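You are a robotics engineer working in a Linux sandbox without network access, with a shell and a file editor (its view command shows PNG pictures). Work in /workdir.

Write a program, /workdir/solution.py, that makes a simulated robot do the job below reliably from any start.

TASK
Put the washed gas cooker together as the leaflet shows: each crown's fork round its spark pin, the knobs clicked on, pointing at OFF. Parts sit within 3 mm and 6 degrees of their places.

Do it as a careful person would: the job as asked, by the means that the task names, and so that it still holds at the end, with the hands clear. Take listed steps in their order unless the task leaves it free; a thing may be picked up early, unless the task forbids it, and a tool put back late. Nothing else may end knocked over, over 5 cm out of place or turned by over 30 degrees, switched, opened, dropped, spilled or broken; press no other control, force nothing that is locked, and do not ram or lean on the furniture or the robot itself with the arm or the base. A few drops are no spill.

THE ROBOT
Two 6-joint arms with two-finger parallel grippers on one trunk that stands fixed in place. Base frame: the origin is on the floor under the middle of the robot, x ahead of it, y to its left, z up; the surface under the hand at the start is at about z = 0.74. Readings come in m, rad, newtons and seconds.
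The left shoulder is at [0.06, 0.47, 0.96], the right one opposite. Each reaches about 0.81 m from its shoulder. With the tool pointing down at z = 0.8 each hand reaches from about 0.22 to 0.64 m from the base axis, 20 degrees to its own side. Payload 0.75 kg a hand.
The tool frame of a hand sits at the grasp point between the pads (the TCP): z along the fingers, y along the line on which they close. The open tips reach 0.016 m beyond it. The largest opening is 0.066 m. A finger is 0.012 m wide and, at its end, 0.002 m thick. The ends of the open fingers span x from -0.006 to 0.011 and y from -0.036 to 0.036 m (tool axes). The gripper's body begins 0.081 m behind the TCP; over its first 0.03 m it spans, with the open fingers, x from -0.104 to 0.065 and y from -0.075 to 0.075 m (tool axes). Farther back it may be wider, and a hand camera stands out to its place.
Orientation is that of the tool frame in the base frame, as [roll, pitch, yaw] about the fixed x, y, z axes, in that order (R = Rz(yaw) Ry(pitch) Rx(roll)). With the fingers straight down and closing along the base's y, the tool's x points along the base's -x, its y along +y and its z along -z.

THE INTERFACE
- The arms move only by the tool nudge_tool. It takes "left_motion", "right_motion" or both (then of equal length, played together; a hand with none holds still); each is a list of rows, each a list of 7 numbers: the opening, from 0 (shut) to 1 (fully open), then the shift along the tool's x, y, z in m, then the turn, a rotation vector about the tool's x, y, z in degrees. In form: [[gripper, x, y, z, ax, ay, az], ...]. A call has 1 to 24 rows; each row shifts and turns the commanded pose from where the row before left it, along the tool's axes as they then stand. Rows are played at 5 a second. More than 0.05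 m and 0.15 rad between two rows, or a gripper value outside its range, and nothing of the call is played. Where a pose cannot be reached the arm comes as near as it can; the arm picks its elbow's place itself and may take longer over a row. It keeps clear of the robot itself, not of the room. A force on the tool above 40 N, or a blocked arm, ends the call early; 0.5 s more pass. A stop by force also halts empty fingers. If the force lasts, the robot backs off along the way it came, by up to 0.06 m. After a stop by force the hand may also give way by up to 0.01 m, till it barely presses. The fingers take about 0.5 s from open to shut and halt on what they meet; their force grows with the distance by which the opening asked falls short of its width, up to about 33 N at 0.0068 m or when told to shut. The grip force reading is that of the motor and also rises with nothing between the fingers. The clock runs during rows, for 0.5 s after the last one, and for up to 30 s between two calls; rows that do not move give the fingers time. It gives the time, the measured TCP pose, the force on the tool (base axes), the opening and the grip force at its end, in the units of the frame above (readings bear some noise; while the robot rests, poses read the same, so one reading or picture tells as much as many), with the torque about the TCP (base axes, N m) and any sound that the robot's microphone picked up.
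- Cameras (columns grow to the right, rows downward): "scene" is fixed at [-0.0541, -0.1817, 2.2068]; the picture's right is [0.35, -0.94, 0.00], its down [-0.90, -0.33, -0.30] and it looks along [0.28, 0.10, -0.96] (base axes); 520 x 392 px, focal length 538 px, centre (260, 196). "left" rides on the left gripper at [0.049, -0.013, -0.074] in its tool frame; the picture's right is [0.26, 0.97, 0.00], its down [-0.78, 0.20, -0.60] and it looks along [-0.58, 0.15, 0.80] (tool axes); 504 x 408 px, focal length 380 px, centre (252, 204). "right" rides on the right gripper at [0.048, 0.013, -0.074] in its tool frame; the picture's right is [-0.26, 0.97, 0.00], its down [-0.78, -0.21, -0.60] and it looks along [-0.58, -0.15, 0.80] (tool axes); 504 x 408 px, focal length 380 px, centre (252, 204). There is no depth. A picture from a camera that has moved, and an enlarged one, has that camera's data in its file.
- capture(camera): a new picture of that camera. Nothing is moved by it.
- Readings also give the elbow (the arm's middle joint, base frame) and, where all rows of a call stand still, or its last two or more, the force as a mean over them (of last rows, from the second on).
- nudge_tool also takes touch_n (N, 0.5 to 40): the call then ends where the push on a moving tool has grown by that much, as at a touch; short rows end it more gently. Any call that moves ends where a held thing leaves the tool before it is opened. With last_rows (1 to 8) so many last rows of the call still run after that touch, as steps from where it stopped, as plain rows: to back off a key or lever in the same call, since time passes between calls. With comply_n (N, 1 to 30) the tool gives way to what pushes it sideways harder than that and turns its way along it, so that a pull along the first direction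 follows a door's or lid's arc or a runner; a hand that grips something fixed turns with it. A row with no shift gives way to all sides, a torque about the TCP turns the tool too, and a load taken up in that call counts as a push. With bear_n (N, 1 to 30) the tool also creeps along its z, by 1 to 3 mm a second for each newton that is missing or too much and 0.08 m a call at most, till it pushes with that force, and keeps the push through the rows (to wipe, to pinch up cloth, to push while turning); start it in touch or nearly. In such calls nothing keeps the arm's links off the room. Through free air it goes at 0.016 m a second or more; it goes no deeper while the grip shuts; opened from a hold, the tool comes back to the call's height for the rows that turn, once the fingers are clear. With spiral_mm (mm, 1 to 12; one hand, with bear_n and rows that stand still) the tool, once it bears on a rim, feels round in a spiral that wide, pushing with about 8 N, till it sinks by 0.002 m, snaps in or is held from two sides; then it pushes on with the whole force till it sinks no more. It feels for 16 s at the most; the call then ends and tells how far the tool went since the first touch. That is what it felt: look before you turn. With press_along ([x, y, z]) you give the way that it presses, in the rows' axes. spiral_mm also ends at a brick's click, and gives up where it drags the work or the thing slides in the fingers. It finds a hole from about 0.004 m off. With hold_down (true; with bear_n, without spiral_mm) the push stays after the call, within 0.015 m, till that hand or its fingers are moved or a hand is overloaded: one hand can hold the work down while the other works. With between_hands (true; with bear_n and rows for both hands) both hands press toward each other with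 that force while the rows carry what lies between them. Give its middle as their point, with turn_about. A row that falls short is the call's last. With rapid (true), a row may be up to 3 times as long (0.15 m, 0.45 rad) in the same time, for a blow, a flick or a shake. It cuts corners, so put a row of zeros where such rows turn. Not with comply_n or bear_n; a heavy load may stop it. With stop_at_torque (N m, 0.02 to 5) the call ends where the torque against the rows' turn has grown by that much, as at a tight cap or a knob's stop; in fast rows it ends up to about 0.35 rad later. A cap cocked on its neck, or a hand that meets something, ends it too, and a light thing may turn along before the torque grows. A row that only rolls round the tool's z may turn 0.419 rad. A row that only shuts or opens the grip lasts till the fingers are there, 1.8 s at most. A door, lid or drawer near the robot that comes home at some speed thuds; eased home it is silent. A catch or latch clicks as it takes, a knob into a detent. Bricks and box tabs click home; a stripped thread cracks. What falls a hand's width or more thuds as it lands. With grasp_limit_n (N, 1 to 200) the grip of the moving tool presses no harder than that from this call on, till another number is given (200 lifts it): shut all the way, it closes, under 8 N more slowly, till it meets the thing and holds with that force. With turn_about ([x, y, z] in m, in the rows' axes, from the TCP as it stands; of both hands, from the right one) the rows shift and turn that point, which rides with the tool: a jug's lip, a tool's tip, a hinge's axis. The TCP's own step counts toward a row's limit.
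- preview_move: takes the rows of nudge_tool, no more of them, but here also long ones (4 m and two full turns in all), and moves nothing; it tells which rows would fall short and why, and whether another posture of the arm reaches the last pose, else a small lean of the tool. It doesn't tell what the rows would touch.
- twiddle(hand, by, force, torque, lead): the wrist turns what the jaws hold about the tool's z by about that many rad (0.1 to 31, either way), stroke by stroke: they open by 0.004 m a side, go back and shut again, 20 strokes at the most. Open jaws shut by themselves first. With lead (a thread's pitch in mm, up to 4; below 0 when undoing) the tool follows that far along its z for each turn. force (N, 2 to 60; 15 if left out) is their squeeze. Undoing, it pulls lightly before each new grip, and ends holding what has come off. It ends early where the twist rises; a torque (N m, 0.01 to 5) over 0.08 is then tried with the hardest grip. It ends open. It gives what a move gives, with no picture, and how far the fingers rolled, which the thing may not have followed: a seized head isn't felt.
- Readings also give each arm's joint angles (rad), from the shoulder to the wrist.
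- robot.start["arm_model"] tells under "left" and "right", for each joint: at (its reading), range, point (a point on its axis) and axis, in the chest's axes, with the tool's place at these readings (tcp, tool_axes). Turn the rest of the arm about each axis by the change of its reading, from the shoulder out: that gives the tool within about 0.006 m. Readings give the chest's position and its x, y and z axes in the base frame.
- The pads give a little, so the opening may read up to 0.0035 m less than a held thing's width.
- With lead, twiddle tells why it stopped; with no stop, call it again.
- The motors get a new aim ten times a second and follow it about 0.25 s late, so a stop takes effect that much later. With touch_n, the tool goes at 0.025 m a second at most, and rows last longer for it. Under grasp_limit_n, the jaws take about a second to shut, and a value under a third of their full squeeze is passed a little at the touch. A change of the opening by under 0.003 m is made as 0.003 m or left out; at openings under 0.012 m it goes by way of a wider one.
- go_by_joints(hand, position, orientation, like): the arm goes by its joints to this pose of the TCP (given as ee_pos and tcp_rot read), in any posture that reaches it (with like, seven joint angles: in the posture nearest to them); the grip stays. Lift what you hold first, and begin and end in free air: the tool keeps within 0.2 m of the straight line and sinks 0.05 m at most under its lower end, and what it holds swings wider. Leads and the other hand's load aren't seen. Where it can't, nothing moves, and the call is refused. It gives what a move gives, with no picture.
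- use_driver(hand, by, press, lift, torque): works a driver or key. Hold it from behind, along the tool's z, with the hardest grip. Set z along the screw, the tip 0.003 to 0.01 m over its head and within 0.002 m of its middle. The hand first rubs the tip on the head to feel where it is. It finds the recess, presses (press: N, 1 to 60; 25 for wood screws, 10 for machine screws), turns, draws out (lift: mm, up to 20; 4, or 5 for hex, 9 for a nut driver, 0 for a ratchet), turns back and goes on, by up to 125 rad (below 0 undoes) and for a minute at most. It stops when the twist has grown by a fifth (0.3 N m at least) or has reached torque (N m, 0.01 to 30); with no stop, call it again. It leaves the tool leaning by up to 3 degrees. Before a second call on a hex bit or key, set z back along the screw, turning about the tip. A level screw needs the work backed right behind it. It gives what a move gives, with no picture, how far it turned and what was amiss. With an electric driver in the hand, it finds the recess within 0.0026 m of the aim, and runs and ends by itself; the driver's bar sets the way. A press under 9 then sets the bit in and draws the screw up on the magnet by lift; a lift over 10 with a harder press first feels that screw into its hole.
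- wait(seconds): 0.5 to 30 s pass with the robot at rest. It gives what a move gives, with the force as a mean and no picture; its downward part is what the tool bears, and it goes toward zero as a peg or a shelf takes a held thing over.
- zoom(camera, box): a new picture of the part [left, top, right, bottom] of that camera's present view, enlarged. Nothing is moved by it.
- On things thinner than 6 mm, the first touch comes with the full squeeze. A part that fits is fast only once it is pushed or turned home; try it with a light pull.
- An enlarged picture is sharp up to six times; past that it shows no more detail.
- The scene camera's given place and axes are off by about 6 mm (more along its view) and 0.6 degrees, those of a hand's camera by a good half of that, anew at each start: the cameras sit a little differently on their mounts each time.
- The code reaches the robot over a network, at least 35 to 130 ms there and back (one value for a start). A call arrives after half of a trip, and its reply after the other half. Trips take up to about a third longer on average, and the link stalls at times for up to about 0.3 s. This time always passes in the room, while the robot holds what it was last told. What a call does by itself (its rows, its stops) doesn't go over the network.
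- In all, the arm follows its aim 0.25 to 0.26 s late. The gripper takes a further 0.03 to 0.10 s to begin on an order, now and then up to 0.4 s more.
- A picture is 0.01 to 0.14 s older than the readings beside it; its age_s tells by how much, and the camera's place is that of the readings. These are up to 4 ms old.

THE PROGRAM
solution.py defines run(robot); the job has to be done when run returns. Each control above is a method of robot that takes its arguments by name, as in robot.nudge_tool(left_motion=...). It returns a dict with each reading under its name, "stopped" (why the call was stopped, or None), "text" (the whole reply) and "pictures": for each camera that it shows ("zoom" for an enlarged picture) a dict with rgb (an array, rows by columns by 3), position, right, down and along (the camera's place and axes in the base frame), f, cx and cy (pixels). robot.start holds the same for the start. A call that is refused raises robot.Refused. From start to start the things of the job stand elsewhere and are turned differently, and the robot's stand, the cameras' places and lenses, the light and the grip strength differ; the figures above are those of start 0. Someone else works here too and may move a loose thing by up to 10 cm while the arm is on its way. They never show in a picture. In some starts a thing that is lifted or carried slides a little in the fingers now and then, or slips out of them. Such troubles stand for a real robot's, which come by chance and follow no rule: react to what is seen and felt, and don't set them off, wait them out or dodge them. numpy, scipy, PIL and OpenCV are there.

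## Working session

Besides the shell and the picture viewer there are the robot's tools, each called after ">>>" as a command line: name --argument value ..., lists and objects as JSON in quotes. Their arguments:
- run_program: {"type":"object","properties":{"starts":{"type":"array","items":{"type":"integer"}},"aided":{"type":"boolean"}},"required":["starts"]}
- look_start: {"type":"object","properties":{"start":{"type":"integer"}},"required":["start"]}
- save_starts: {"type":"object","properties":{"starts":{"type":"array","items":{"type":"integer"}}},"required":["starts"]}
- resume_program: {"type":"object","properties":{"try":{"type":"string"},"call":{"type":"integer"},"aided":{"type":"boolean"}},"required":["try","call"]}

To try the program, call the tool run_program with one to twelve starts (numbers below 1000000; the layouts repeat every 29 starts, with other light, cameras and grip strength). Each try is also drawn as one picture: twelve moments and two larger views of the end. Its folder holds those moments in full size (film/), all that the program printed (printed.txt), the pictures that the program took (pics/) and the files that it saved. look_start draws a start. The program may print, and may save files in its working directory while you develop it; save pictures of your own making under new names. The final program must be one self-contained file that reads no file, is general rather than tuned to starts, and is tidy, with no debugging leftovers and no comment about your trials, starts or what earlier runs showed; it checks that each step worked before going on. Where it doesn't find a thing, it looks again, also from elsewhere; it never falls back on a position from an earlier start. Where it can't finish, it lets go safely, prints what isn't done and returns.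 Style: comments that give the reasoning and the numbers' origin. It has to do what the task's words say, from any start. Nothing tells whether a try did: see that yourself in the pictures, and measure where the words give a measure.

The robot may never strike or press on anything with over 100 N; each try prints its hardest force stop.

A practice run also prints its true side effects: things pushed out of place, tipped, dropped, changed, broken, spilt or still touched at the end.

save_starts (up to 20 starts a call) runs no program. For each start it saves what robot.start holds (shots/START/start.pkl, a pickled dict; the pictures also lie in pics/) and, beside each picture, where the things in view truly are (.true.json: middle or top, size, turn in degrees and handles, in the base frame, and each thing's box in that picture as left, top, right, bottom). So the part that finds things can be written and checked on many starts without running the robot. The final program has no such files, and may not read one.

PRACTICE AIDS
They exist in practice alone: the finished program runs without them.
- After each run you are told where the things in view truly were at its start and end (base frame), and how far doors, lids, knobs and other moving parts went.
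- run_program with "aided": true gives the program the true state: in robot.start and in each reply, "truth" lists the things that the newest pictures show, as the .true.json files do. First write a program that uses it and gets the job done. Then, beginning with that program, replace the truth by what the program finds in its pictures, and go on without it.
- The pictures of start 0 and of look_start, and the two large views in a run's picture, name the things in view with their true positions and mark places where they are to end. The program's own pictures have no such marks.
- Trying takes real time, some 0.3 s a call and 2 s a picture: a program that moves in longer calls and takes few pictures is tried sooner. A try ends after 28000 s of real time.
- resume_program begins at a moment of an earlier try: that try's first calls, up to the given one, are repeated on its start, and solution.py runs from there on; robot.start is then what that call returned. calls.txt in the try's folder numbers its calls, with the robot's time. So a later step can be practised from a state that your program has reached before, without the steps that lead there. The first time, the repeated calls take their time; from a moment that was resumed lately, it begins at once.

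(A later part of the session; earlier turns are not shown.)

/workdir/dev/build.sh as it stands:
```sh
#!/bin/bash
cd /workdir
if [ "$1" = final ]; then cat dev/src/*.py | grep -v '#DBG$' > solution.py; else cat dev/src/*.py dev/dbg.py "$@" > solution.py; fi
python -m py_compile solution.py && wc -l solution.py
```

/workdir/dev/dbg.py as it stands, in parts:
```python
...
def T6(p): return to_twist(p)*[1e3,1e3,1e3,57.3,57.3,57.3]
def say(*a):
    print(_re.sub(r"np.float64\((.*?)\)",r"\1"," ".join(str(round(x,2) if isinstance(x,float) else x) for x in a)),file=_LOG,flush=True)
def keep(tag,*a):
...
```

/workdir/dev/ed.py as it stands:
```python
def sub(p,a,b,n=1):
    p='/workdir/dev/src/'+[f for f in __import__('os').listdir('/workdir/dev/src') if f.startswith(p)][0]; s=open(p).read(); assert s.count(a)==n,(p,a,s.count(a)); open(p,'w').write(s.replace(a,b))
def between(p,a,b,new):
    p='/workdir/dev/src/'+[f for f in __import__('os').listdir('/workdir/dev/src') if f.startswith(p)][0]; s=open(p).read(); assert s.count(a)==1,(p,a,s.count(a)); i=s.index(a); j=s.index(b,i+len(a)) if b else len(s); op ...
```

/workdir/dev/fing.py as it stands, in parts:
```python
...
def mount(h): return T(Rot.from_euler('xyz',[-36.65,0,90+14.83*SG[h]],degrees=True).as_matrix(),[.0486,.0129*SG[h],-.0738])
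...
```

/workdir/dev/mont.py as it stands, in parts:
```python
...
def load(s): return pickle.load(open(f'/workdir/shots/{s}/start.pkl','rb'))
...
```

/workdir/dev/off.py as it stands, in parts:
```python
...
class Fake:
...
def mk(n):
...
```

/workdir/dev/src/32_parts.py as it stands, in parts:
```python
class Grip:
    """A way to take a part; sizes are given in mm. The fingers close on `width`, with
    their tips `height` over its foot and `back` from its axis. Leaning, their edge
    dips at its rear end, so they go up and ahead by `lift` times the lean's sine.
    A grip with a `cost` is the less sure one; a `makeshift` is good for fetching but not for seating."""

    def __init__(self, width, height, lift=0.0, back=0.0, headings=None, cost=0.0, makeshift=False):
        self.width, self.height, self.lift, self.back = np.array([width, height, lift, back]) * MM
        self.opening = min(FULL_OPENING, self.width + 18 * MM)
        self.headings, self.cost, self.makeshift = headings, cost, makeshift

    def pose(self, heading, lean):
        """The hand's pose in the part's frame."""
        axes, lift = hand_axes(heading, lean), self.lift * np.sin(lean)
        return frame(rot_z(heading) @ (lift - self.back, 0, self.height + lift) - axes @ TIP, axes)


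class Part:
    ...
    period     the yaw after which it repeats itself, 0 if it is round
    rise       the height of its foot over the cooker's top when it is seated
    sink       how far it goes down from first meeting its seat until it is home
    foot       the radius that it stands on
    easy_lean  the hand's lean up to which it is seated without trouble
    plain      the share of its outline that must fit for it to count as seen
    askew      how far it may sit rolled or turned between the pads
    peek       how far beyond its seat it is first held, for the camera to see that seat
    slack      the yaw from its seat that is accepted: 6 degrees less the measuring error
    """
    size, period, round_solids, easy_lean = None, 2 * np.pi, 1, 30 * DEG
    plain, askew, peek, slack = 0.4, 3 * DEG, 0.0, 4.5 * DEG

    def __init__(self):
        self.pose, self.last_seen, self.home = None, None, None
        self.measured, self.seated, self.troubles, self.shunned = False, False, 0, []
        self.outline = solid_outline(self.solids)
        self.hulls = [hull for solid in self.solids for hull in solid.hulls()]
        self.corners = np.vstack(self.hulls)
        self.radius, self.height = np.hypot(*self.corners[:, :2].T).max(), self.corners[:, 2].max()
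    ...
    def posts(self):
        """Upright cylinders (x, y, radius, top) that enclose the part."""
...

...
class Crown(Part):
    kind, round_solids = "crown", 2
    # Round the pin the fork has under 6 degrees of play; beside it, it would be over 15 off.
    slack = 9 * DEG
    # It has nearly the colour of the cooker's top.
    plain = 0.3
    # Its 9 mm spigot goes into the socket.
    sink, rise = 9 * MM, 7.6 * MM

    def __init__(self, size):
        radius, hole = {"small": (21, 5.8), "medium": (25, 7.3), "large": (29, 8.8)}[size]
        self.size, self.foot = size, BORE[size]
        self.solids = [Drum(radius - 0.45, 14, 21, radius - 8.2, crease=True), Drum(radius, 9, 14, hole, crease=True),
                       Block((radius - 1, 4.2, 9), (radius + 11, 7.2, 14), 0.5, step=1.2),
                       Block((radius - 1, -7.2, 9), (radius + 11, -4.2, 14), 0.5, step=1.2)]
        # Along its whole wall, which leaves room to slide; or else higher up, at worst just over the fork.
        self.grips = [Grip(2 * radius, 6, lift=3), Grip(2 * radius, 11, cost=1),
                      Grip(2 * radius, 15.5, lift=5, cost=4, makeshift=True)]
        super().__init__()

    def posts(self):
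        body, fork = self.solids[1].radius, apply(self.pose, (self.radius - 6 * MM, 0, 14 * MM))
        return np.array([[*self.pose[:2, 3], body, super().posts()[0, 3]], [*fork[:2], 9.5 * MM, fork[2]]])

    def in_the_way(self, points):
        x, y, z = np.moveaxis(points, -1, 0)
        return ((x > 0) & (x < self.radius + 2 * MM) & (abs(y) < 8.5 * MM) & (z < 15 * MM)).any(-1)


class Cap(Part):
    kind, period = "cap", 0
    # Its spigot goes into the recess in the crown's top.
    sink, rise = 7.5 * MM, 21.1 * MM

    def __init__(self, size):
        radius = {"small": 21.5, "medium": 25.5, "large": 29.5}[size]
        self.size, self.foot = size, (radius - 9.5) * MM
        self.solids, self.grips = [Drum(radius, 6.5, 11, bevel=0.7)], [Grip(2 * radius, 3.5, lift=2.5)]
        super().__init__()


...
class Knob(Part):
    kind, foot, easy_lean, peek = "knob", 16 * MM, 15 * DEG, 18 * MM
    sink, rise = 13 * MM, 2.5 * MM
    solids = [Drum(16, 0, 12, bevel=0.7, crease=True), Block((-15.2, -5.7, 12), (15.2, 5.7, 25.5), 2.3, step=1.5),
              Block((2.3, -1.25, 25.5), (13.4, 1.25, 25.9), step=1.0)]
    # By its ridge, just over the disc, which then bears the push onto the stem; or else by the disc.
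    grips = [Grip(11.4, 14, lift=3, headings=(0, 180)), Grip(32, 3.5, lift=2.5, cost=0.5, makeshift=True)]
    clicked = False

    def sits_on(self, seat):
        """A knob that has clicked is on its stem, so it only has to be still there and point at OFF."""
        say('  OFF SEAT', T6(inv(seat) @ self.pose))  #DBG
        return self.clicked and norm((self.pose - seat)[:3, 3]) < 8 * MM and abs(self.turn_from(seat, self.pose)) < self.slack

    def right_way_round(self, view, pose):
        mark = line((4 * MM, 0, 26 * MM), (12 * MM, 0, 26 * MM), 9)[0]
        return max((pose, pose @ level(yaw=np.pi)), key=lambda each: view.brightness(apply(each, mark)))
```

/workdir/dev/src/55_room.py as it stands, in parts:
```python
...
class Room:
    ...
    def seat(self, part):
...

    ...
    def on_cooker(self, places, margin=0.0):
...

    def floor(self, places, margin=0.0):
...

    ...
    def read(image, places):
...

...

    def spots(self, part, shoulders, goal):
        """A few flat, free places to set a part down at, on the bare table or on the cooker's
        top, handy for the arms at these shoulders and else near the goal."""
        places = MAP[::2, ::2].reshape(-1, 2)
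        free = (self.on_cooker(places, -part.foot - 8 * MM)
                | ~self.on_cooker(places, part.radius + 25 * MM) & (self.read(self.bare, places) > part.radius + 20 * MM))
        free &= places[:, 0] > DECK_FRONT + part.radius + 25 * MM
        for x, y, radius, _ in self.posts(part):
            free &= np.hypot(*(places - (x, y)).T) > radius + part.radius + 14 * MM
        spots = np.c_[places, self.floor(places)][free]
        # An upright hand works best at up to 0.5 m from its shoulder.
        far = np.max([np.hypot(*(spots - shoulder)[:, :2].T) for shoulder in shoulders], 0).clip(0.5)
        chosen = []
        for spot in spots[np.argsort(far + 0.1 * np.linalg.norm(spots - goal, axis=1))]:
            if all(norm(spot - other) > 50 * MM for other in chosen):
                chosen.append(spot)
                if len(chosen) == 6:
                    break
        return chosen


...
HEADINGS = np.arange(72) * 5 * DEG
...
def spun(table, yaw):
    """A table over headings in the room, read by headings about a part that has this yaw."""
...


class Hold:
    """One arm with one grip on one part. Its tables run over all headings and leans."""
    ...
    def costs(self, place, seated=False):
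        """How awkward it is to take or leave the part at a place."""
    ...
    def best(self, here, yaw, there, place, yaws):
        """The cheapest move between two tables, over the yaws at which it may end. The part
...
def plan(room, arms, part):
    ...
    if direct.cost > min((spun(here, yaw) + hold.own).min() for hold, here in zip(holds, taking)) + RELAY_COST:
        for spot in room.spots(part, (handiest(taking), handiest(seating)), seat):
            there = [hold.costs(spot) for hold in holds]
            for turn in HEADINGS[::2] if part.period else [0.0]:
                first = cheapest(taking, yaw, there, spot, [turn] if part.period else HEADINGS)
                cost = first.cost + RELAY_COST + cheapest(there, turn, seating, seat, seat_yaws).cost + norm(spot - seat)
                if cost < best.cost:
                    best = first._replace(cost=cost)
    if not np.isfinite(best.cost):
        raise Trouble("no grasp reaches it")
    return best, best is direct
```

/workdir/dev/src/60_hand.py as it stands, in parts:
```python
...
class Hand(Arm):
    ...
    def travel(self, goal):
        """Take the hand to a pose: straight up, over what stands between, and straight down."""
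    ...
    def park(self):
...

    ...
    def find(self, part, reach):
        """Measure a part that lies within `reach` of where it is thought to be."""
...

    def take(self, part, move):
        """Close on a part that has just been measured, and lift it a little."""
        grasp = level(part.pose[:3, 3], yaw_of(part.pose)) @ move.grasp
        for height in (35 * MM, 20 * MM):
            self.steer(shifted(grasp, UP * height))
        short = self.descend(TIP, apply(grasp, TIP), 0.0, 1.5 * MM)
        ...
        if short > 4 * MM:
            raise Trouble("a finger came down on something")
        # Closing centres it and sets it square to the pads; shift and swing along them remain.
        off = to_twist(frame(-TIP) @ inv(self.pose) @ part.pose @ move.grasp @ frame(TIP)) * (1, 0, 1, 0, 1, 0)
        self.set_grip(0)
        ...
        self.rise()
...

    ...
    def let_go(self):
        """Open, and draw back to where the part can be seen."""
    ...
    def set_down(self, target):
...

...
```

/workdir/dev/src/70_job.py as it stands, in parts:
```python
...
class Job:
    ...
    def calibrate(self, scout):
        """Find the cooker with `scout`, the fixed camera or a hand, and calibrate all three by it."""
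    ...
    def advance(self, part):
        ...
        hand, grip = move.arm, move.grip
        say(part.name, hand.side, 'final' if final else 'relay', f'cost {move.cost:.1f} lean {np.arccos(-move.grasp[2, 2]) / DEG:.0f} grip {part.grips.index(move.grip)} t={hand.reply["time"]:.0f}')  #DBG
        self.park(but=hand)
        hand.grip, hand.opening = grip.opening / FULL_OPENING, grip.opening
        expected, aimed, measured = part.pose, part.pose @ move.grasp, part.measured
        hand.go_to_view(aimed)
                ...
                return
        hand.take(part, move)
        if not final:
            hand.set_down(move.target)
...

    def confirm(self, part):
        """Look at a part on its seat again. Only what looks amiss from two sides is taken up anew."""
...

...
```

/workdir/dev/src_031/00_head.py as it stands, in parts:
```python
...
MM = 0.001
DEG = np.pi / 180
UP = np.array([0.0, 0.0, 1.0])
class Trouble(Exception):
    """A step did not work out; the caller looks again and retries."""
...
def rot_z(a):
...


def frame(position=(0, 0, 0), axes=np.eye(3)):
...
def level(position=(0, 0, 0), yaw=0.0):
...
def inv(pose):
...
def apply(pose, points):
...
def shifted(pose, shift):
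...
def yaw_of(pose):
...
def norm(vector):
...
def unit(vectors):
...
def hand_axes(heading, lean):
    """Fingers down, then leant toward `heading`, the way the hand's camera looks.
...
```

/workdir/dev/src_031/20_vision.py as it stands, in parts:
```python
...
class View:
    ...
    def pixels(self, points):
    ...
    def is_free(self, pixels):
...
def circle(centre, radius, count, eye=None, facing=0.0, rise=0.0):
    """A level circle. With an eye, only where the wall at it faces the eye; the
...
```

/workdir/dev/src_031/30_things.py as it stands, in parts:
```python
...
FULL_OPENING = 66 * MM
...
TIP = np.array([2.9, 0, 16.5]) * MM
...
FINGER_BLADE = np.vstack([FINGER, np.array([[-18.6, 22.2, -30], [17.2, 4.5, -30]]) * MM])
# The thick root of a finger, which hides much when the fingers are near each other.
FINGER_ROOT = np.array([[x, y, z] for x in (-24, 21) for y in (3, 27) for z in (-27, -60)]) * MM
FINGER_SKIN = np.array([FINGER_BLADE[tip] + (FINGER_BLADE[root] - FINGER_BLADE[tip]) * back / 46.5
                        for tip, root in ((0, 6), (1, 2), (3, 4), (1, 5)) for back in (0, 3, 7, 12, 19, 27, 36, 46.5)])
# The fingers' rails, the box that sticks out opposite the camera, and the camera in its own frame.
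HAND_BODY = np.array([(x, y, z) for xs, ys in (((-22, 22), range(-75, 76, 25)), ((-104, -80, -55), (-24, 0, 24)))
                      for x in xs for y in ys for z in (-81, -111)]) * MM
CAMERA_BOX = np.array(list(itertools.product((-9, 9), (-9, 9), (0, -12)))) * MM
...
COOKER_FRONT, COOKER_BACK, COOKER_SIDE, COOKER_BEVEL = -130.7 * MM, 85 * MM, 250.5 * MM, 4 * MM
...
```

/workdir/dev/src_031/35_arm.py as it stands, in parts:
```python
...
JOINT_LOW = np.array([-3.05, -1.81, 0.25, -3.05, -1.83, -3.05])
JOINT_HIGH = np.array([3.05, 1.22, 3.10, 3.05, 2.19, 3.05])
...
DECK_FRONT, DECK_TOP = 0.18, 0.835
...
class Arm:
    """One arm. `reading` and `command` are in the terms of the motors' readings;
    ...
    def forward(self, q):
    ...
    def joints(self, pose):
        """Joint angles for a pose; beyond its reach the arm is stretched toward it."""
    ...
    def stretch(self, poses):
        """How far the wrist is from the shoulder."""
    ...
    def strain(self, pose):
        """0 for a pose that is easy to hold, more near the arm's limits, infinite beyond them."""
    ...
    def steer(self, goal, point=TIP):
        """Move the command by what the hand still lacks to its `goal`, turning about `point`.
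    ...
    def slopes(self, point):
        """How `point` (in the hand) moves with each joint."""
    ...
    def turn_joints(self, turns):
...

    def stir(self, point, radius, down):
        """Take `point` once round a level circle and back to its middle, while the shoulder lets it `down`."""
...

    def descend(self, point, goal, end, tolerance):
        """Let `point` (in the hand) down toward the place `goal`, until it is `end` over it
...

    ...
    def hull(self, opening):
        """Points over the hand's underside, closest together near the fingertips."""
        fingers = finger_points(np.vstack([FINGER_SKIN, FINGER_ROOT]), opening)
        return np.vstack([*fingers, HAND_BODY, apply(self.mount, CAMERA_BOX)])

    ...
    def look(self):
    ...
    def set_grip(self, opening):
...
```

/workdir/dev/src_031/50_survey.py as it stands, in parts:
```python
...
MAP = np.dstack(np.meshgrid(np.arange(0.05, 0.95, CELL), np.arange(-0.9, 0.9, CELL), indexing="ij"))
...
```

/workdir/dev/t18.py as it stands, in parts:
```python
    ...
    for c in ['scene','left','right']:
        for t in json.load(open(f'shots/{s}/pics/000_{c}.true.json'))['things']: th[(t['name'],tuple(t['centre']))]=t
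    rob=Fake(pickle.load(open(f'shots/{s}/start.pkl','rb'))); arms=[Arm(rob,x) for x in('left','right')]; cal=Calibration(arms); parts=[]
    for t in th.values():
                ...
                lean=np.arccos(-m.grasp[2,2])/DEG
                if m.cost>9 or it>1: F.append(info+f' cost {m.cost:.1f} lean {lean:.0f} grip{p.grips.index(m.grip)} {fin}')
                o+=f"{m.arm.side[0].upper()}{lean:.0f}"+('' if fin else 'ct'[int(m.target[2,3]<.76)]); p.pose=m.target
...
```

>>> run_program --starts '[12]' --aided true

```text
start 12: the program ran to its end; ended at 183 s after 109 calls; force stops 0; side effects: none; picture: runs/032_start12/film.png
truly, at the start (base frame, m): table-top gas cooker middle [0.313, -0.061, 0.781], turned -90.0 degrees; large flame crown middle [0.587, -0.143, 0.75], turned -20.0 degrees; large flame cap middle [0.531, -0.283, 0.746], turned 105.0 degrees; round pot support middle [0.289, 0.336, 0.763], turned 177.0 degrees; small flame crown middle [0.491, 0.112, 0.75], turned -125.0 degrees; small flame cap middle [0.499, -0.179, 0.746], turned 57.0 degrees; round pot support middle [0.536, 0.343, 0.763], turned 69.0 degrees; medium flame crown middle [0.493, -0.058, 0.75], turned -130.0 degrees; medium flame cap middle [0.591, 0.152, 0.746], turned -83.0 degrees; round pot support middle [0.257, -0.423, 0.763], turned -92.0 degrees; gas knob middle [0.501, -0.41, 0.753], turned 73.0 degrees; gas knob middle [0.418, -0.455, 0.753], turned 133.0 degrees; gas knob middle [0.457, -0.349, 0.753], turned -78.0 degrees; leaflet middle [0.757, 0.003, 0.873], turned -90.0 degrees
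truly, at the end (base frame, m): table-top gas cooker middle [0.313, -0.061, 0.781], turned -90.0 degrees; large flame crown middle [0.587, -0.143, 0.75], turned -20.0 degrees; large flame cap middle [0.531, -0.283, 0.746], turned 105.0 degrees; round pot support middle [0.289, 0.336, 0.763], turned 177.0 degrees; small flame crown middle [0.491, 0.112, 0.75], turned -125.0 degrees; small flame cap middle [0.499, -0.179, 0.746], turned 57.0 degrees; round pot support middle [0.536, 0.343, 0.763], turned 69.0 degrees; medium flame crown middle [0.493, -0.058, 0.75], turned -130.0 degrees; medium flame cap middle [0.591, 0.152, 0.746], turned -83.0 degrees; round pot support middle [0.257, -0.423, 0.763], turned -92.0 degrees; gas knob middle [0.501, -0.41, 0.753], turned 73.0 degrees; gas knob middle [0.418, -0.455, 0.753], turned 133.0 degrees; gas knob middle [0.457, -0.349, 0.753], turned -78.0 degrees
lean 15 real 14.4 tip 4.5 fingers 2.9 box 14.9 eye 22.3 body 34.6 [-2.5  3.2 11.3]
lean 25 real 24.9 tip 16.9 fingers 14.8 box 12.8 eye 21.6 body 39.2 [-0.6  1.7 11.3]
lean 30 real 30.3 tip 21.7 fingers 19.2 box 9.4 eye 18.7 body 38.2 [-2.   2.5 15.7]
lean 35 real 35.5 tip 26.4 fingers 23.5 box 5.7 eye 15.5 body 36.7 [-1.1 -1.5 11.4]
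lean 40 real 40.7 tip 30.8 fingers 27.6 box 1.6 eye 11.7 body 34.1 [-7.4 13.  12.1]
lean 45 real 46.0 tip 37.1 fingers 33.5 box -1.1 eye 9.3 body 32.6 [-3.3  5.3 14.8]
lean 50 real 50.4 tip 45.2 fingers 41.4 box -0.9 eye 9.6 body 34.5 [-4.4  8.4 12.2]
```

```bash
cd /workdir/dev; cat > e14.py <<'EOF'
def _exp(robot):
    J=Job(robot); J.calibrate(J.scene); room=J.room
    a,b=J.hands
    J.park(but=a); a.grip=1.0
    ims=[]
    for heading in (-90,-45,0):
        axes=hand_axes(heading*DEG,0); g=frame(np.array([0.40,0.06,0.90]),axes); a.travel(g)
        # the right hand's camera looks at it from the side
        axes=hand_axes(50*DEG,50*DEG); eye=np.array([0.40,0.06,0.945])-0.21*axes@np.array([-0.58,-0.15,0.8])
        b.travel(frame(eye-axes@b.mount[:3,3],axes)); v=b.look()
        im=cv2.resize((255*(v.rgb[:,:,::-1]/255.)**.5).astype(np.uint8),None,fx=2,fy=2,interpolation=cv2.INTER_CUBIC)
        for u in v.pixels(apply(a.pose,a.hull(a.width))): cv2.circle(im,tuple(int(x) for x in (u+.5)*2),2,(0,0,255),-1)
        ims.append(im); keep('hand',v,a.pose,a.width,a.mount)
    cv2.imwrite('hand.png',np.hstack([i[100:700,200:800] for i in ims]))
    b.park(); a.park()
_run=_exp
EOF
./build.sh dev/e14.py
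```

```text
1853 solution.py
```

>>> run_program --starts '[12]' --aided true

```text
start 12: the program ran to its end; ended at 131 s after 51 calls; force stops 0; side effects: none; picture: runs/033_start12/film.png
truly, at the start (base frame, m): table-top gas cooker middle [0.313, -0.061, 0.781], turned -90.0 degrees; large flame crown middle [0.587, -0.143, 0.75], turned -20.0 degrees; large flame cap middle [0.531, -0.283, 0.746], turned 105.0 degrees; round pot support middle [0.289, 0.336, 0.763], turned 177.0 degrees; small flame crown middle [0.491, 0.112, 0.75], turned -125.0 degrees; small flame cap middle [0.499, -0.179, 0.746], turned 57.0 degrees; round pot support middle [0.536, 0.343, 0.763], turned 69.0 degrees; medium flame crown middle [0.493, -0.058, 0.75], turned -130.0 degrees; medium flame cap middle [0.591, 0.152, 0.746], turned -83.0 degrees; round pot support middle [0.257, -0.423, 0.763], turned -92.0 degrees; gas knob middle [0.501, -0.41, 0.753], turned 73.0 degrees; gas knob middle [0.418, -0.455, 0.753], turned 133.0 degrees; gas knob middle [0.457, -0.349, 0.753], turned -78.0 degrees; leaflet middle [0.757, 0.003, 0.873], turned -90.0 degrees
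truly, at the end (base frame, m): table-top gas cooker middle [0.313, -0.061, 0.781], turned -90.0 degrees; large flame crown middle [0.587, -0.143, 0.75], turned -20.0 degrees; large flame cap middle [0.531, -0.283, 0.746], turned 105.0 degrees; round pot support middle [0.289, 0.336, 0.763], turned 177.0 degrees; small flame crown middle [0.491, 0.112, 0.75], turned -125.0 degrees; small flame cap middle [0.499, -0.179, 0.746], turned 57.0 degrees; round pot support middle [0.536, 0.343, 0.763], turned 69.0 degrees; medium flame crown middle [0.493, -0.058, 0.75], turned -130.0 degrees; medium flame cap middle [0.591, 0.152, 0.746], turned -83.0 degrees; round pot support middle [0.257, -0.423, 0.763], turned -92.0 degrees; gas knob middle [0.501, -0.41, 0.753], turned 73.0 degrees; gas knob middle [0.418, -0.455, 0.753], turned 133.0 degrees; gas knob middle [0.457, -0.349, 0.753], turned -78.0 degrees
```

View /workdir/runs/033_start12/hand.png

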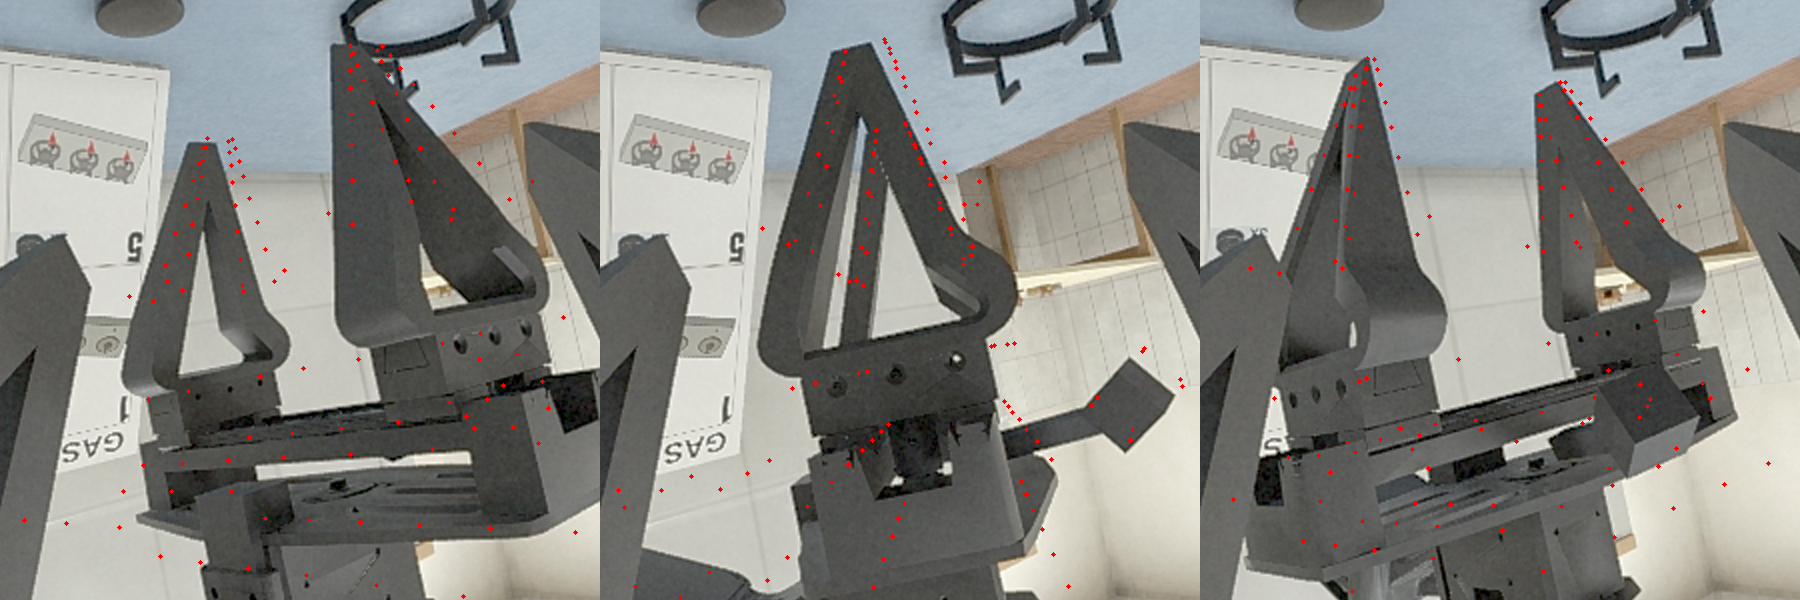

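```bash
cd /workdir/dev; python - <<'EOF'
from ed import *
sub('30','''# The thick root of a finger, which hides much when the fingers are near each other.
''','''# A box round the root of a finger, which hides much when the fingers are near each other.
''')
sub('30','''for back in (0, 3, 7, 12, 19, 27, 36, 46.5)])
''','''for back in (0, 3, 7, 12, 19, 27, 36, 46.5)])
# Its heel bulges out toward the camera.
FINGER_HEEL = np.array([(x, y, z) for x, z in ((26, -36), (30, -44), (24, -53), (-22, -40), (-24, -50)) for y in (5, 25)]) * MM
''')
sub('35','np.vstack([FINGER_SKIN, FINGER_ROOT])','np.vstack([FINGER_SKIN, FINGER_HEEL])')
EOF
cat > t55.py <<'EOF'
from off import *
import json
for s,name in ((13,'small flame cap'),(28,'medium flame cap')):
    th={t['name']:t for c in ['scene','left','right'] for t in json.load(open(f'shots/{s}/pics/000_{c}.true.json'))['things']}
    rob=Fake(pickle.load(open(f'shots/{s}/start.pkl','rb'))); arms=[Arm(rob,x) for x in('left','right')]
    t=th['table-top gas cooker']; C=level(t['centre'][:2]+[.798],(t['yaw']+90)*DEG)@level([.0125,0,0]); pl=np.array(th[name]['centre'][:2]+[.74]); R=mk(name.replace('flame ','')).radius/MM
    a=min(arms,key=lambda a:norm(a.shoulder-pl)); print(s,pl,a.side,apply(inv(C),pl),norm((a.shoulder-pl)[:2]),[ (k[:12],v['centre'][:2]) for k,v in th.items() if norm(np.array(v['centre'])-pl)<.13])
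    for lab,g,op in (('reg',Grip(2*R,3.5,lift=2.5),None),('narrow',Grip(2*R,3.5,lift=2.5),2*R+7),('narrow5/5',Grip(2*R,5,lift=2.5,back=5),2*R+7),('narrow6/9',Grip(2*R,6,back=9),2*R+7),('pinch',Grip(2*R,7.5,back=12),None),('drag',Grip(2*R,11,lift=5,back=5),0)):
        hull=a.hull(g.opening if op is None else op*MM); best=[]
        for h in np.arange(-100,100,2.5):
            for l in np.arange(15,52,1):
                T=level(pl)@g.pose(h*DEG,l*DEG)
                if not np.isfinite(a.strain(T)): continue
                P=apply(inv(C)@T,hull); dx,dz=P[:,0]-COOKER_BACK+4*MM,P[:,2]+4*MM
                d=np.where((dx>0)&(dz>0),np.hypot(dx,dz),np.maximum(dx,dz))-4*MM
                best.append((round(d.min()/MM,1),h,l,round(a.stretch(T),3),d.argmin()))
        best.sort(reverse=True); print('  ',lab,str(best[:1]+[b for b in best if abs(b[1]-best[0][1])>15][:1]).replace('np.float64','').replace('np.int64',''),len(hull))
EOF
cd ..; python dev/t55.py
```

```text
13 [0.611 0.043 0.74 ] left [ 0.1518 -0.0181 -0.058 ] 0.6970077546197029 [('large flame ', [0.656, -0.063]), ('small flame ', [0.611, 0.043]), ('medium flame', [0.688, 0.126])]
   reg [((-5.7), (-72.5), (46), (0.582), (79)), ((-8.7), (-30.0), (31), (0.591), (134))] 138
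   narrow [((-0.5), (-72.5), (46), (0.582), (79)), ((-5.5), (-55.0), (33), (0.59), (77))] 138
   narrow5/5 [((-0.1), (-75.0), (47), (0.582), (79)), ((-6.0), (-25.0), (30), (0.591), (77))] 138
   narrow6/9 [((-1.0), (-75.0), (43), (0.584), (79)), ((-7.5), (-15.0), (31), (0.591), (134))] 138
   pinch [((-4.9), (-77.5), (45), (0.584), (79)), ((-8.1), (-10.0), (32), (0.591), (77))] 138
   drag [((12.0), (-75.0), (45), (0.585), (98)), ((3.9), (-52.5), (30), (0.593), (130))] 138
28 [0.585 0.002 0.74 ] left [ 0.1535 -0.0009 -0.058 ] 0.7034540638876144 [('large flame ', [0.682, -0.08]), ('small flame ', [0.591, -0.085]), ('medium flame', [0.65, 0.093]), ('medium flame', [0.585, 0.002])]
   reg [((-5.0), (-72.5), (46), (0.582), (79)), ((-10.5), (-40.0), (33), (0.59), (77))] 138
   narrow [((-1.1), (-72.5), (46), (0.582), (79)), ((-7.6), (-52.5), (34), (0.59), (77))] 138
   narrow5/5 [((-0.2), (-75.0), (45), (0.584), (79)), ((-8.5), (-57.5), (33), (0.591), (77))] 138
   narrow6/9 [((0.9), (-77.5), (46), (0.583), (79)), ((-9.8), (-60.0), (32), (0.59), (77))] 138
   pinch [((-3.4), (-77.5), (44), (0.584), (79)), ((-10.8), (-30.0), (29), (0.592), (75))] 138
   drag [((13.5), (-72.5), (41), (0.588), (131)), ((2.7), (-47.5), (31), (0.593), (130))] 138
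```

```bash
cd /workdir/dev; python - <<'EOF'
from ed import *
sub('32','''    A grip with a `cost` is the less sure one; a `makeshift` is good for fetching but not for seating."""''','''    A grip with a `cost` is the less sure one; a `makeshift` is good for fetching but not for seating.
    With no width, the shut fingertips only press on the part, to drag it."""''')
sub('32','''        self.opening = min(FULL_OPENING, self.width + 18 * MM)''','''        self.opening = min(FULL_OPENING, self.width + 18 * MM) if width else 0.0''')
sub('32','''    slack      the yaw from its seat that is accepted: 6 degrees less the measuring error
    """
    size, period, round_solids, easy_lean = None, 2 * np.pi, 1, 30 * DEG''','''    slack      the yaw from its seat that is accepted: 6 degrees less the measuring error
    drag       the way to press on it, if it can be dragged
    """
    size, period, round_solids, easy_lean, drag = None, 2 * np.pi, 1, 30 * DEG, None''')
sub('32','''    sink, rise = 9 * MM, 7.6 * MM
''','''    sink, rise, drag = 9 * MM, 7.6 * MM, Grip(0, 14, lift=5)
''')
sub('32','''    sink, rise = 7.5 * MM, 21.1 * MM
''','''    sink, rise, drag = 7.5 * MM, 21.1 * MM, Grip(0, 11, lift=5)
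''')
sub('32','''    sink, rise = 13 * MM, 2.5 * MM
''','''    sink, rise, drag = 13 * MM, 2.5 * MM, Grip(0, 25.5, lift=5)
''')
sub('32','''(abs(y) < 8.5 * MM) & (z < 15 * MM)).any(-1)''','''(abs(y) < 8.5 * MM) & (z < 15 * MM)
                & (np.hypot(x, y) > self.foot)).any(-1)''')
between('55','''    def spots(self, part, shoulders, goal):''','''        # An upright hand works best''','''    def is_free(self, places, part, gap):
        """Whether a part could stand flat at these places, `gap` from others, on the bare table or the cooker's top."""
        free = (self.on_cooker(places, -part.foot - 8 * MM)
                | ~self.on_cooker(places, part.radius + 2 * gap) & (self.read(self.bare, places) > part.radius + gap))
        free &= places[..., 0] > DECK_FRONT + part.radius + 2 * gap
        for x, y, radius, _ in self.posts(part):
            free &= np.hypot(places[..., 0] - x, places[..., 1] - y) > radius + part.radius + gap
        return free

    def spots(self, part, shoulders, goal):
        """A few places to set a part down at, handy for the arms at these shoulders and else near the goal."""
        places = MAP[::2, ::2].reshape(-1, 2)
        spots = np.c_[places, self.floor(places)][self.is_free(places, part, 14 * MM)]
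''')
sub('55','''    if not np.isfinite(best.cost):
        raise Trouble("no grasp reaches it")
''','''    # Close behind the cooker and far from both shoulders, there may be room for shut fingers only.
    for arm in arms if part.drag and not np.isfinite(best.cost) else ():
        presser = Hold(room, arm, part, part.drag)
        here = presser.costs(place)
        for heading in HEADINGS[::6] if np.isfinite(here).any() else ():
            way = place + np.outer((20 * MM, 40 * MM, 60 * MM), rot_z(heading)[:, 0])
            if room.is_free(way, part, 2 * MM).all() and np.ptp(room.floor(way)) == 0:
                move = presser.best(here, yaw, presser.costs(way[-1]), way[-1], [yaw])
                cost = move.cost + min((spun(hold.costs(way[-1]), yaw) + hold.own).min() for hold in holds)
                if cost < best.cost:
                    best = move._replace(cost=cost)
    if not np.isfinite(best.cost):
        raise Trouble("no grasp reaches it")
''')
between('60','''    def take(self, part, move):''','''        # Closing centres it''','''    def reach(self, part, move, end):
        """Come down on a part that has just been measured, to `end` over the grasp."""
        grasp = level(part.pose[:3, 3], yaw_of(part.pose)) @ move.grasp
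        for height in (35 * MM, 20 * MM):
            self.steer(shifted(grasp, UP * height))
        short = self.descend(TIP, apply(grasp, TIP), end, 1.5 * MM)
        say('  at grasp', T6(inv(grasp) @ self.pose), 'tip', (apply(self.pose, TIP) - apply(grasp, TIP)) / MM, self.force)  #DBG
        if short > 4 * MM:
            raise Trouble("the hand came down on something")

    def drag(self, part, move):
        """Press on a part with shut fingers and draw it along. The soft waist trails, so the way is made up bit by bit."""
        self.set_grip(0)
        self.reach(part, move, -5 * MM)
        start, way = apply(self.pose, TIP), (move.target - part.pose)[:3, 3] * (1, 1, 0)
        for step in range(8):
            lack = (start + way - apply(self.pose, TIP)) * (1, 1, 0)
            say('    drag', (apply(self.pose, TIP) - start) / MM, way / MM, self.force)  #DBG
            if norm(lack) > 8 * MM:
                self.turn_joints(self.level_turns(TIP, unit(lack) * min(norm(lack), 20 * MM)))
        part.pose = shifted(part.pose, way - lack)
        self.let_go()

    def take(self, part, move):
        """Close on a part and lift it a little."""
        self.reach(part, move, 0.0)
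''')
between('35','''    def stir(self, point, radius, down):''','''    def descend(''','''    def level_turns(self, point, shift):
        """Turns of waist, elbow and wrist that shift `point`; the shoulder has too much friction to reverse."""
        turns = np.zeros(6)
        turns[::2] = np.linalg.lstsq(self.slopes(point)[:, ::2], shift, 0.05)[0]
        return turns

    def stir(self, point, radius, down):
        """Take `point` once round a level circle and back to its middle, while the shoulder lets it `down`."""
        middle, fall, commands = self.joints(self.command), down / -self.slopes(point)[2, 1], []
        for k in range(1, 13):
            turns = self.level_turns(point, (k < 12) * radius * rot_z(k * 30 * DEG)[:, 0])
            turns[1] = fall * min(1, k / 6)
            commands.append(self.forward(np.clip(middle + turns, JOINT_LOW, JOINT_HIGH)))
        self.move(commands)

''')
sub('70','''        hand.grip, hand.opening = grip.opening / FULL_OPENING, grip.opening
''','''        hand.opening = grip.opening or FULL_OPENING
        hand.grip = hand.opening / FULL_OPENING
''')
between('70','''        hand.take(part, move)
''','''    def confirm(''','''        if grip is part.drag:
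            hand.drag(part, move)
            hand.find(part, 30 * MM)
            return
        hand.take(part, move)
        if not final:
            hand.set_down(move.target)
            hand.find(part, 12 * MM)
            return
        hand.seat(move)
        if not part.seated:
            self.confirm(part)

''')
sub('70','grip {part.grips.index(move.grip)}','grip {(part.grips + [part.drag]).index(move.grip)}')
EOF
sed -i 's/p.grips.index(m.grip)/(p.grips+[p.drag]).index(m.grip)/' t18.py; cd ..; time python dev/t18.py 0 0 29
```

```text
Still running in the background as job /tmp/bash_jobs.1000/2d09f5519505 (pid 8632).
```

```bash
cat /tmp/bash_jobs.1000/2d09f5519505/std* | cut -c1-170; cd /workdir/dev; ./build.sh
```

```text
real	10m52.119s
user	10m35.226s
sys	0m16.512s
0 medium crown it0 at [ 0.61 -0.01] d=0.718 off=82 back=[ 0.24 -0.01] cost 11.1 lean 48 grip1 False
4 medium crown it0 at [ 0.62 -0.01] d=0.722 off=44 back=[0.23 0.01] cost 9.4 lean 45 grip0 False
7 medium cap it0 at [0.56 0.01] d=0.677 off=34 back=[-0.2  -0.01] cost 9.0 lean 40 grip0 False
8 large crown it0 at [ 0.64 -0.04] d=0.722 off=7 back=[ 0.25 -0.07] cost 9.6 lean 45 grip0 False
11 medium crown it0 at [0.63 0.01] d=0.731 off=7 back=[0.25 0.09] cost 11.6 lean 45 grip1 False
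13 large crown it0 at [ 0.66 -0.07] d=0.719 off=67 back=[ 0.2  -0.13] cost 9.5 lean 43 grip0 False
13 medium crown it0 at [0.69 0.12] d=0.716 off=-90 back=[0.22 0.06] cost 12.0 lean 43 grip2 False
13 small cap it0 at [0.61 0.04] d=0.697 off=27 back=[ 0.15 -0.02] cost 15.6 lean 48 grip1 False
15 medium crown it0 at [0.65 0.05] d=0.726 off=70 back=[0.27 0.1 ] cost 13.7 lean 45 grip2 False
19 small crown it0 at [0.65 0.04] d=0.728 off=-81 back=[0.27 0.1 ] cost 14.1 lean 45 grip2 False
26 medium crown it0 at [0.68 0.1 ] d=0.723 off=55 back=[ 0.25 -0.03] cost 9.9 lean 45 grip0 False
28 large crown it0 at [ 0.68 -0.09] d=0.730 off=38 back=[ 0.25 -0.09] cost 11.5 lean 48 grip0 False
28 medium cap it0 at [0.58 0.  ] d=0.703 off=42 back=[ 0.15 -0.  ] cost 12.0 lean 48 grip1 False
28 medium cap it2 at [ 0.33 -0.11] d=0.452 off=-83 back=[-0.1  -0.11] cost 0.0 lean 0 grip0 True
1882 solution.py
```

>>> run_program --starts '[13,28,17,26]' --aided true

```text
start 13: the program ran to its end; ended at 1126 s after 828 calls; force stops 0; side effects: none; picture: runs/034_start13/film.png
truly, at the start (base frame, m): table-top gas cooker middle [0.447, 0.064, 0.781], turned -91.0 degrees; large flame crown middle [0.656, -0.063, 0.75], turned 11.0 degrees; large flame cap middle [0.747, -0.281, 0.746], turned 126.0 degrees; round pot support middle [0.439, 0.464, 0.763], turned 92.0 degrees; small flame crown middle [0.621, 0.353, 0.75], turned -57.0 degrees; small flame cap middle [0.611, 0.043, 0.746], turned -101.0 degrees; round pot support middle [0.623, 0.497, 0.763], turned 153.0 degrees; medium flame crown middle [0.688, 0.126, 0.75], turned -29.0 degrees; medium flame cap middle [0.629, -0.275, 0.746], turned 55.0 degrees; round pot support middle [0.401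, -0.298, 0.763], turned -7.0 degrees; gas knob middle [0.512, -0.265, 0.753], turned 162.0 degrees; gas knob middle [0.516, -0.341, 0.753], turned -102.0 degrees; gas knob middle [0.627, -0.189, 0.753], turned 47.0 degrees
truly, at the end (base frame, m): table-top gas cooker middle [0.447, 0.064, 0.781], turned -91.0 degrees; large flame crown middle [0.465, 0.229, 0.815], turned -93.0 degrees; large flame cap middle [0.46, 0.229, 0.826], turned -171.0 degrees; round pot support middle [0.46, 0.064, 0.821], turned -1.0 degrees; small flame crown middle [0.463, 0.064, 0.815], turned -89.0 degrees; small flame cap middle [0.457, 0.064, 0.826], turned 20.0 degrees; round pot support middle [0.46, 0.229, 0.821], turned 179.0 degrees; medium flame cap middle [0.458, -0.102, 0.826], turned 74.0 degrees; round pot support middle [0.457, -0.102, 0.821], turned -1.0 degrees; gas knob middle [0.356, 0.23, 0.813], turned -89.0 degrees; gas knob middle [0.353, -0.1, 0.813], turned -90.0 degrees; gas knob middle [0.355, 0.065, 0.813], turned -89.0 degrees
pot support: the left arm stopped: stopped in row 4 (left hand): the held thing left the tool; the commanded pose is now the measured one

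start 28: the program ran to its end; ended at 1259 s after 896 calls; force stops 1, the hardest at 40 N; side effects: none; picture: runs/034_start28/film.png
truly, at the start (base frame, m): table-top gas cooker middle [0.419, 0.0, 0.781], turned -89.0 degrees; large flame crown middle [0.682, -0.08, 0.75], turned -20.0 degrees; large flame cap middle [0.683, -0.31, 0.746], turned -161.0 degrees; round pot support middle [0.437, 0.364, 0.763], turned -112.0 degrees; small flame crown middle [0.682, 0.248, 0.75], turned -145.0 degrees; small flame cap middle [0.591, -0.085, 0.746], turned -36.0 degrees; round pot support middle [0.642, 0.375, 0.763], turned -17.0 degrees; medium flame crown middle [0.65, 0.093, 0.75], turned -101.0 degrees; medium flame cap middle [0.585, 0.002, 0.746], turned -90.0 degrees; round pot support middle [0.355, -0.364, 0.763], turned 63.0 degrees; gas knob middle [0.628, -0.404, 0.753], turned 31.0 degrees; gas knob middle [0.482, -0.374, 0.753], turned -104.0 degrees; gas knob middle [0.589, -0.251, 0.753], turned -149.0 degrees
truly, at the end (base frame, m): table-top gas cooker middle [0.419, 0.0, 0.781], turned -89.0 degrees; large flame crown middle [0.434, 0.166, 0.815], turned -87.0 degrees; large flame cap middle [0.429, 0.166, 0.826], turned -94.0 degrees; round pot support middle [0.429, 0.167, 0.821], turned -179.0 degrees; small flame cap middle [0.431, -0.001, 0.826], turned -10.0 degrees; round pot support middle [0.432, 0.0, 0.821], turned -88.0 degrees; medium flame cap middle [0.431, -0.165, 0.826], turned 38.0 degrees; round pot support middle [0.433, -0.163, 0.821], turned -178.0 degrees; gas knob middle [0.329, -0.166, 0.813], turned -89.0 degrees; gas knob middle [0.327, -0.001, 0.813], turned -89.0 degrees; gas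 knob middle [0.324, 0.164, 0.813], turned -90.0 degrees
medium cap: it is not where it was
medium cap: it is not where it was
medium cap: it is not where it was
pot support: it is not where it was

start 17: the program ran to its end; ended at 1115 s after 808 calls; force stops 1, the hardest at 45 N; side effects: none; picture: runs/034_start17/film.png
truly, at the start (base frame, m): table-top gas cooker middle [0.325, 0.065, 0.781], turned -87.0 degrees; large flame crown middle [0.546, -0.124, 0.75], turned 149.0 degrees; large flame cap middle [0.489, -0.379, 0.746], turned -60.0 degrees; round pot support middle [0.333, 0.42, 0.763], turned -91.0 degrees; small flame crown middle [0.573, 0.295, 0.75], turned -83.0 degrees; small flame cap middle [0.528, 0.204, 0.746], turned -82.0 degrees; round pot support middle [0.52, 0.447, 0.763], turned 63.0 degrees; medium flame crown middle [0.614, 0.176, 0.75], turned 145.0 degrees; medium flame cap middle [0.505, 0.064, 0.746], turned -71.0 degrees; round pot support middle [0.295, -0.423, 0.763], turned -11.0 degrees; gas knob middle [0.328, -0.253, 0.753], turned -76.0 degrees; gas knob middle [0.483, -0.261, 0.753], turned 150.0 degrees; gas knob middle [0.635, -0.198, 0.753], turned -65.0 degrees
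truly, at the end (base frame, m): table-top gas cooker middle [0.325, 0.065, 0.781], turned -87.0 degrees; large flame crown middle [0.335, 0.231, 0.815], turned -88.0 degrees; large flame cap middle [0.329, 0.231, 0.826], turned 12.0 degrees; round pot support middle [0.338, 0.066, 0.821], turned -87.0 degrees; small flame crown middle [0.342, 0.067, 0.815], turned -88.0 degrees; small flame cap middle [0.337, 0.066, 0.826], turned -160.0 degrees; round pot support middle [0.328, 0.23, 0.821], turned 93.0 degrees; medium flame cap middle [0.345, -0.101, 0.826], turned -59.0 degrees; round pot support middle [0.343, -0.099, 0.821], turned -87.0 degrees; gas knob middle [0.233, 0.061, 0.813], turned -87.0 degrees; gas knob middle [0.24, -0.104, 0.813], turned -87.0 degrees; gas knob middle [0.226, 0.226, 0.813], turned -90.0 degrees
small cap: the left arm stopped: stopped in row 4 (left hand): the held thing left the tool; the commanded pose is now the measured one
pot support: the left arm stopped: stopped in row 4 (left hand): the held thing left the tool; the commanded pose is now the measured one
knob: the left arm stopped: stopped in row 11 (left hand): the force on the tool passed its limit at 45 N (the readings are from after the stop); the commanded pose is now the measured one

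start 26: the program ran to its end; ended at 1147 s after 851 calls; force stops 0; side effects: none; picture: runs/034_start26/film.png
truly, at the start (base frame, m): table-top gas cooker middle [0.416, 0.135, 0.781], turned -91.0 degrees; large flame crown middle [0.611, -0.085, 0.75], turned 176.0 degrees; large flame cap middle [0.643, -0.293, 0.746], turned 24.0 degrees; round pot support middle [0.385, 0.524, 0.763], turned -116.0 degrees; small flame crown middle [0.693, 0.283, 0.75], turned -77.0 degrees; small flame cap middle [0.6, 0.066, 0.746], turned -6.0 degrees; round pot support middle [0.57, 0.536, 0.763], turned -40.0 degrees; medium flame crown middle [0.686, 0.102, 0.75], turned -66.0 degrees; medium flame cap middle [0.707, -0.189, 0.746], turned 29.0 degrees; round pot support middle [0.383, -0.296, 0.763], turned -172.0 degrees; gas knob middle [0.535, -0.158, 0.753], turned 4.0 degrees; gas knob middle [0.532, -0.273, 0.753], turned -32.0 degrees; gas knob middle [0.591, -0.218, 0.753], turned 2.0 degrees
truly, at the end (base frame, m): table-top gas cooker middle [0.416, 0.135, 0.781], turned -91.0 degrees; large flame crown middle [0.436, 0.299, 0.815], turned -92.0 degrees; large flame cap middle [0.431, 0.299, 0.826], turned 42.0 degrees; round pot support middle [0.429, 0.134, 0.821], turned 179.0 degrees; small flame crown middle [0.433, 0.134, 0.815], turned -91.0 degrees; small flame cap middle [0.428, 0.135, 0.826], turned -17.0 degrees; round pot support middle [0.431, 0.3, 0.821], turned -91.0 degrees; medium flame cap middle [0.426, -0.03, 0.826], turned 138.0 degrees; round pot support middle [0.426, -0.032, 0.821], turned -90.0 degrees; gas knob middle [0.327, 0.301, 0.813], turned -92.0 degrees; gas knob middle [0.322,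 -0.029, 0.813], turned -90.0 degrees; gas knob middle [0.324, 0.136, 0.813], turned -92.0 degrees
large cap: the left arm stopped: stopped in row 4 (left hand): the held thing left the tool; the commanded pose is now the measured one
pot support: the right arm stopped: stopped in row 4 (right hand): the held thing left the tool; the commanded pose is now the measured one
```

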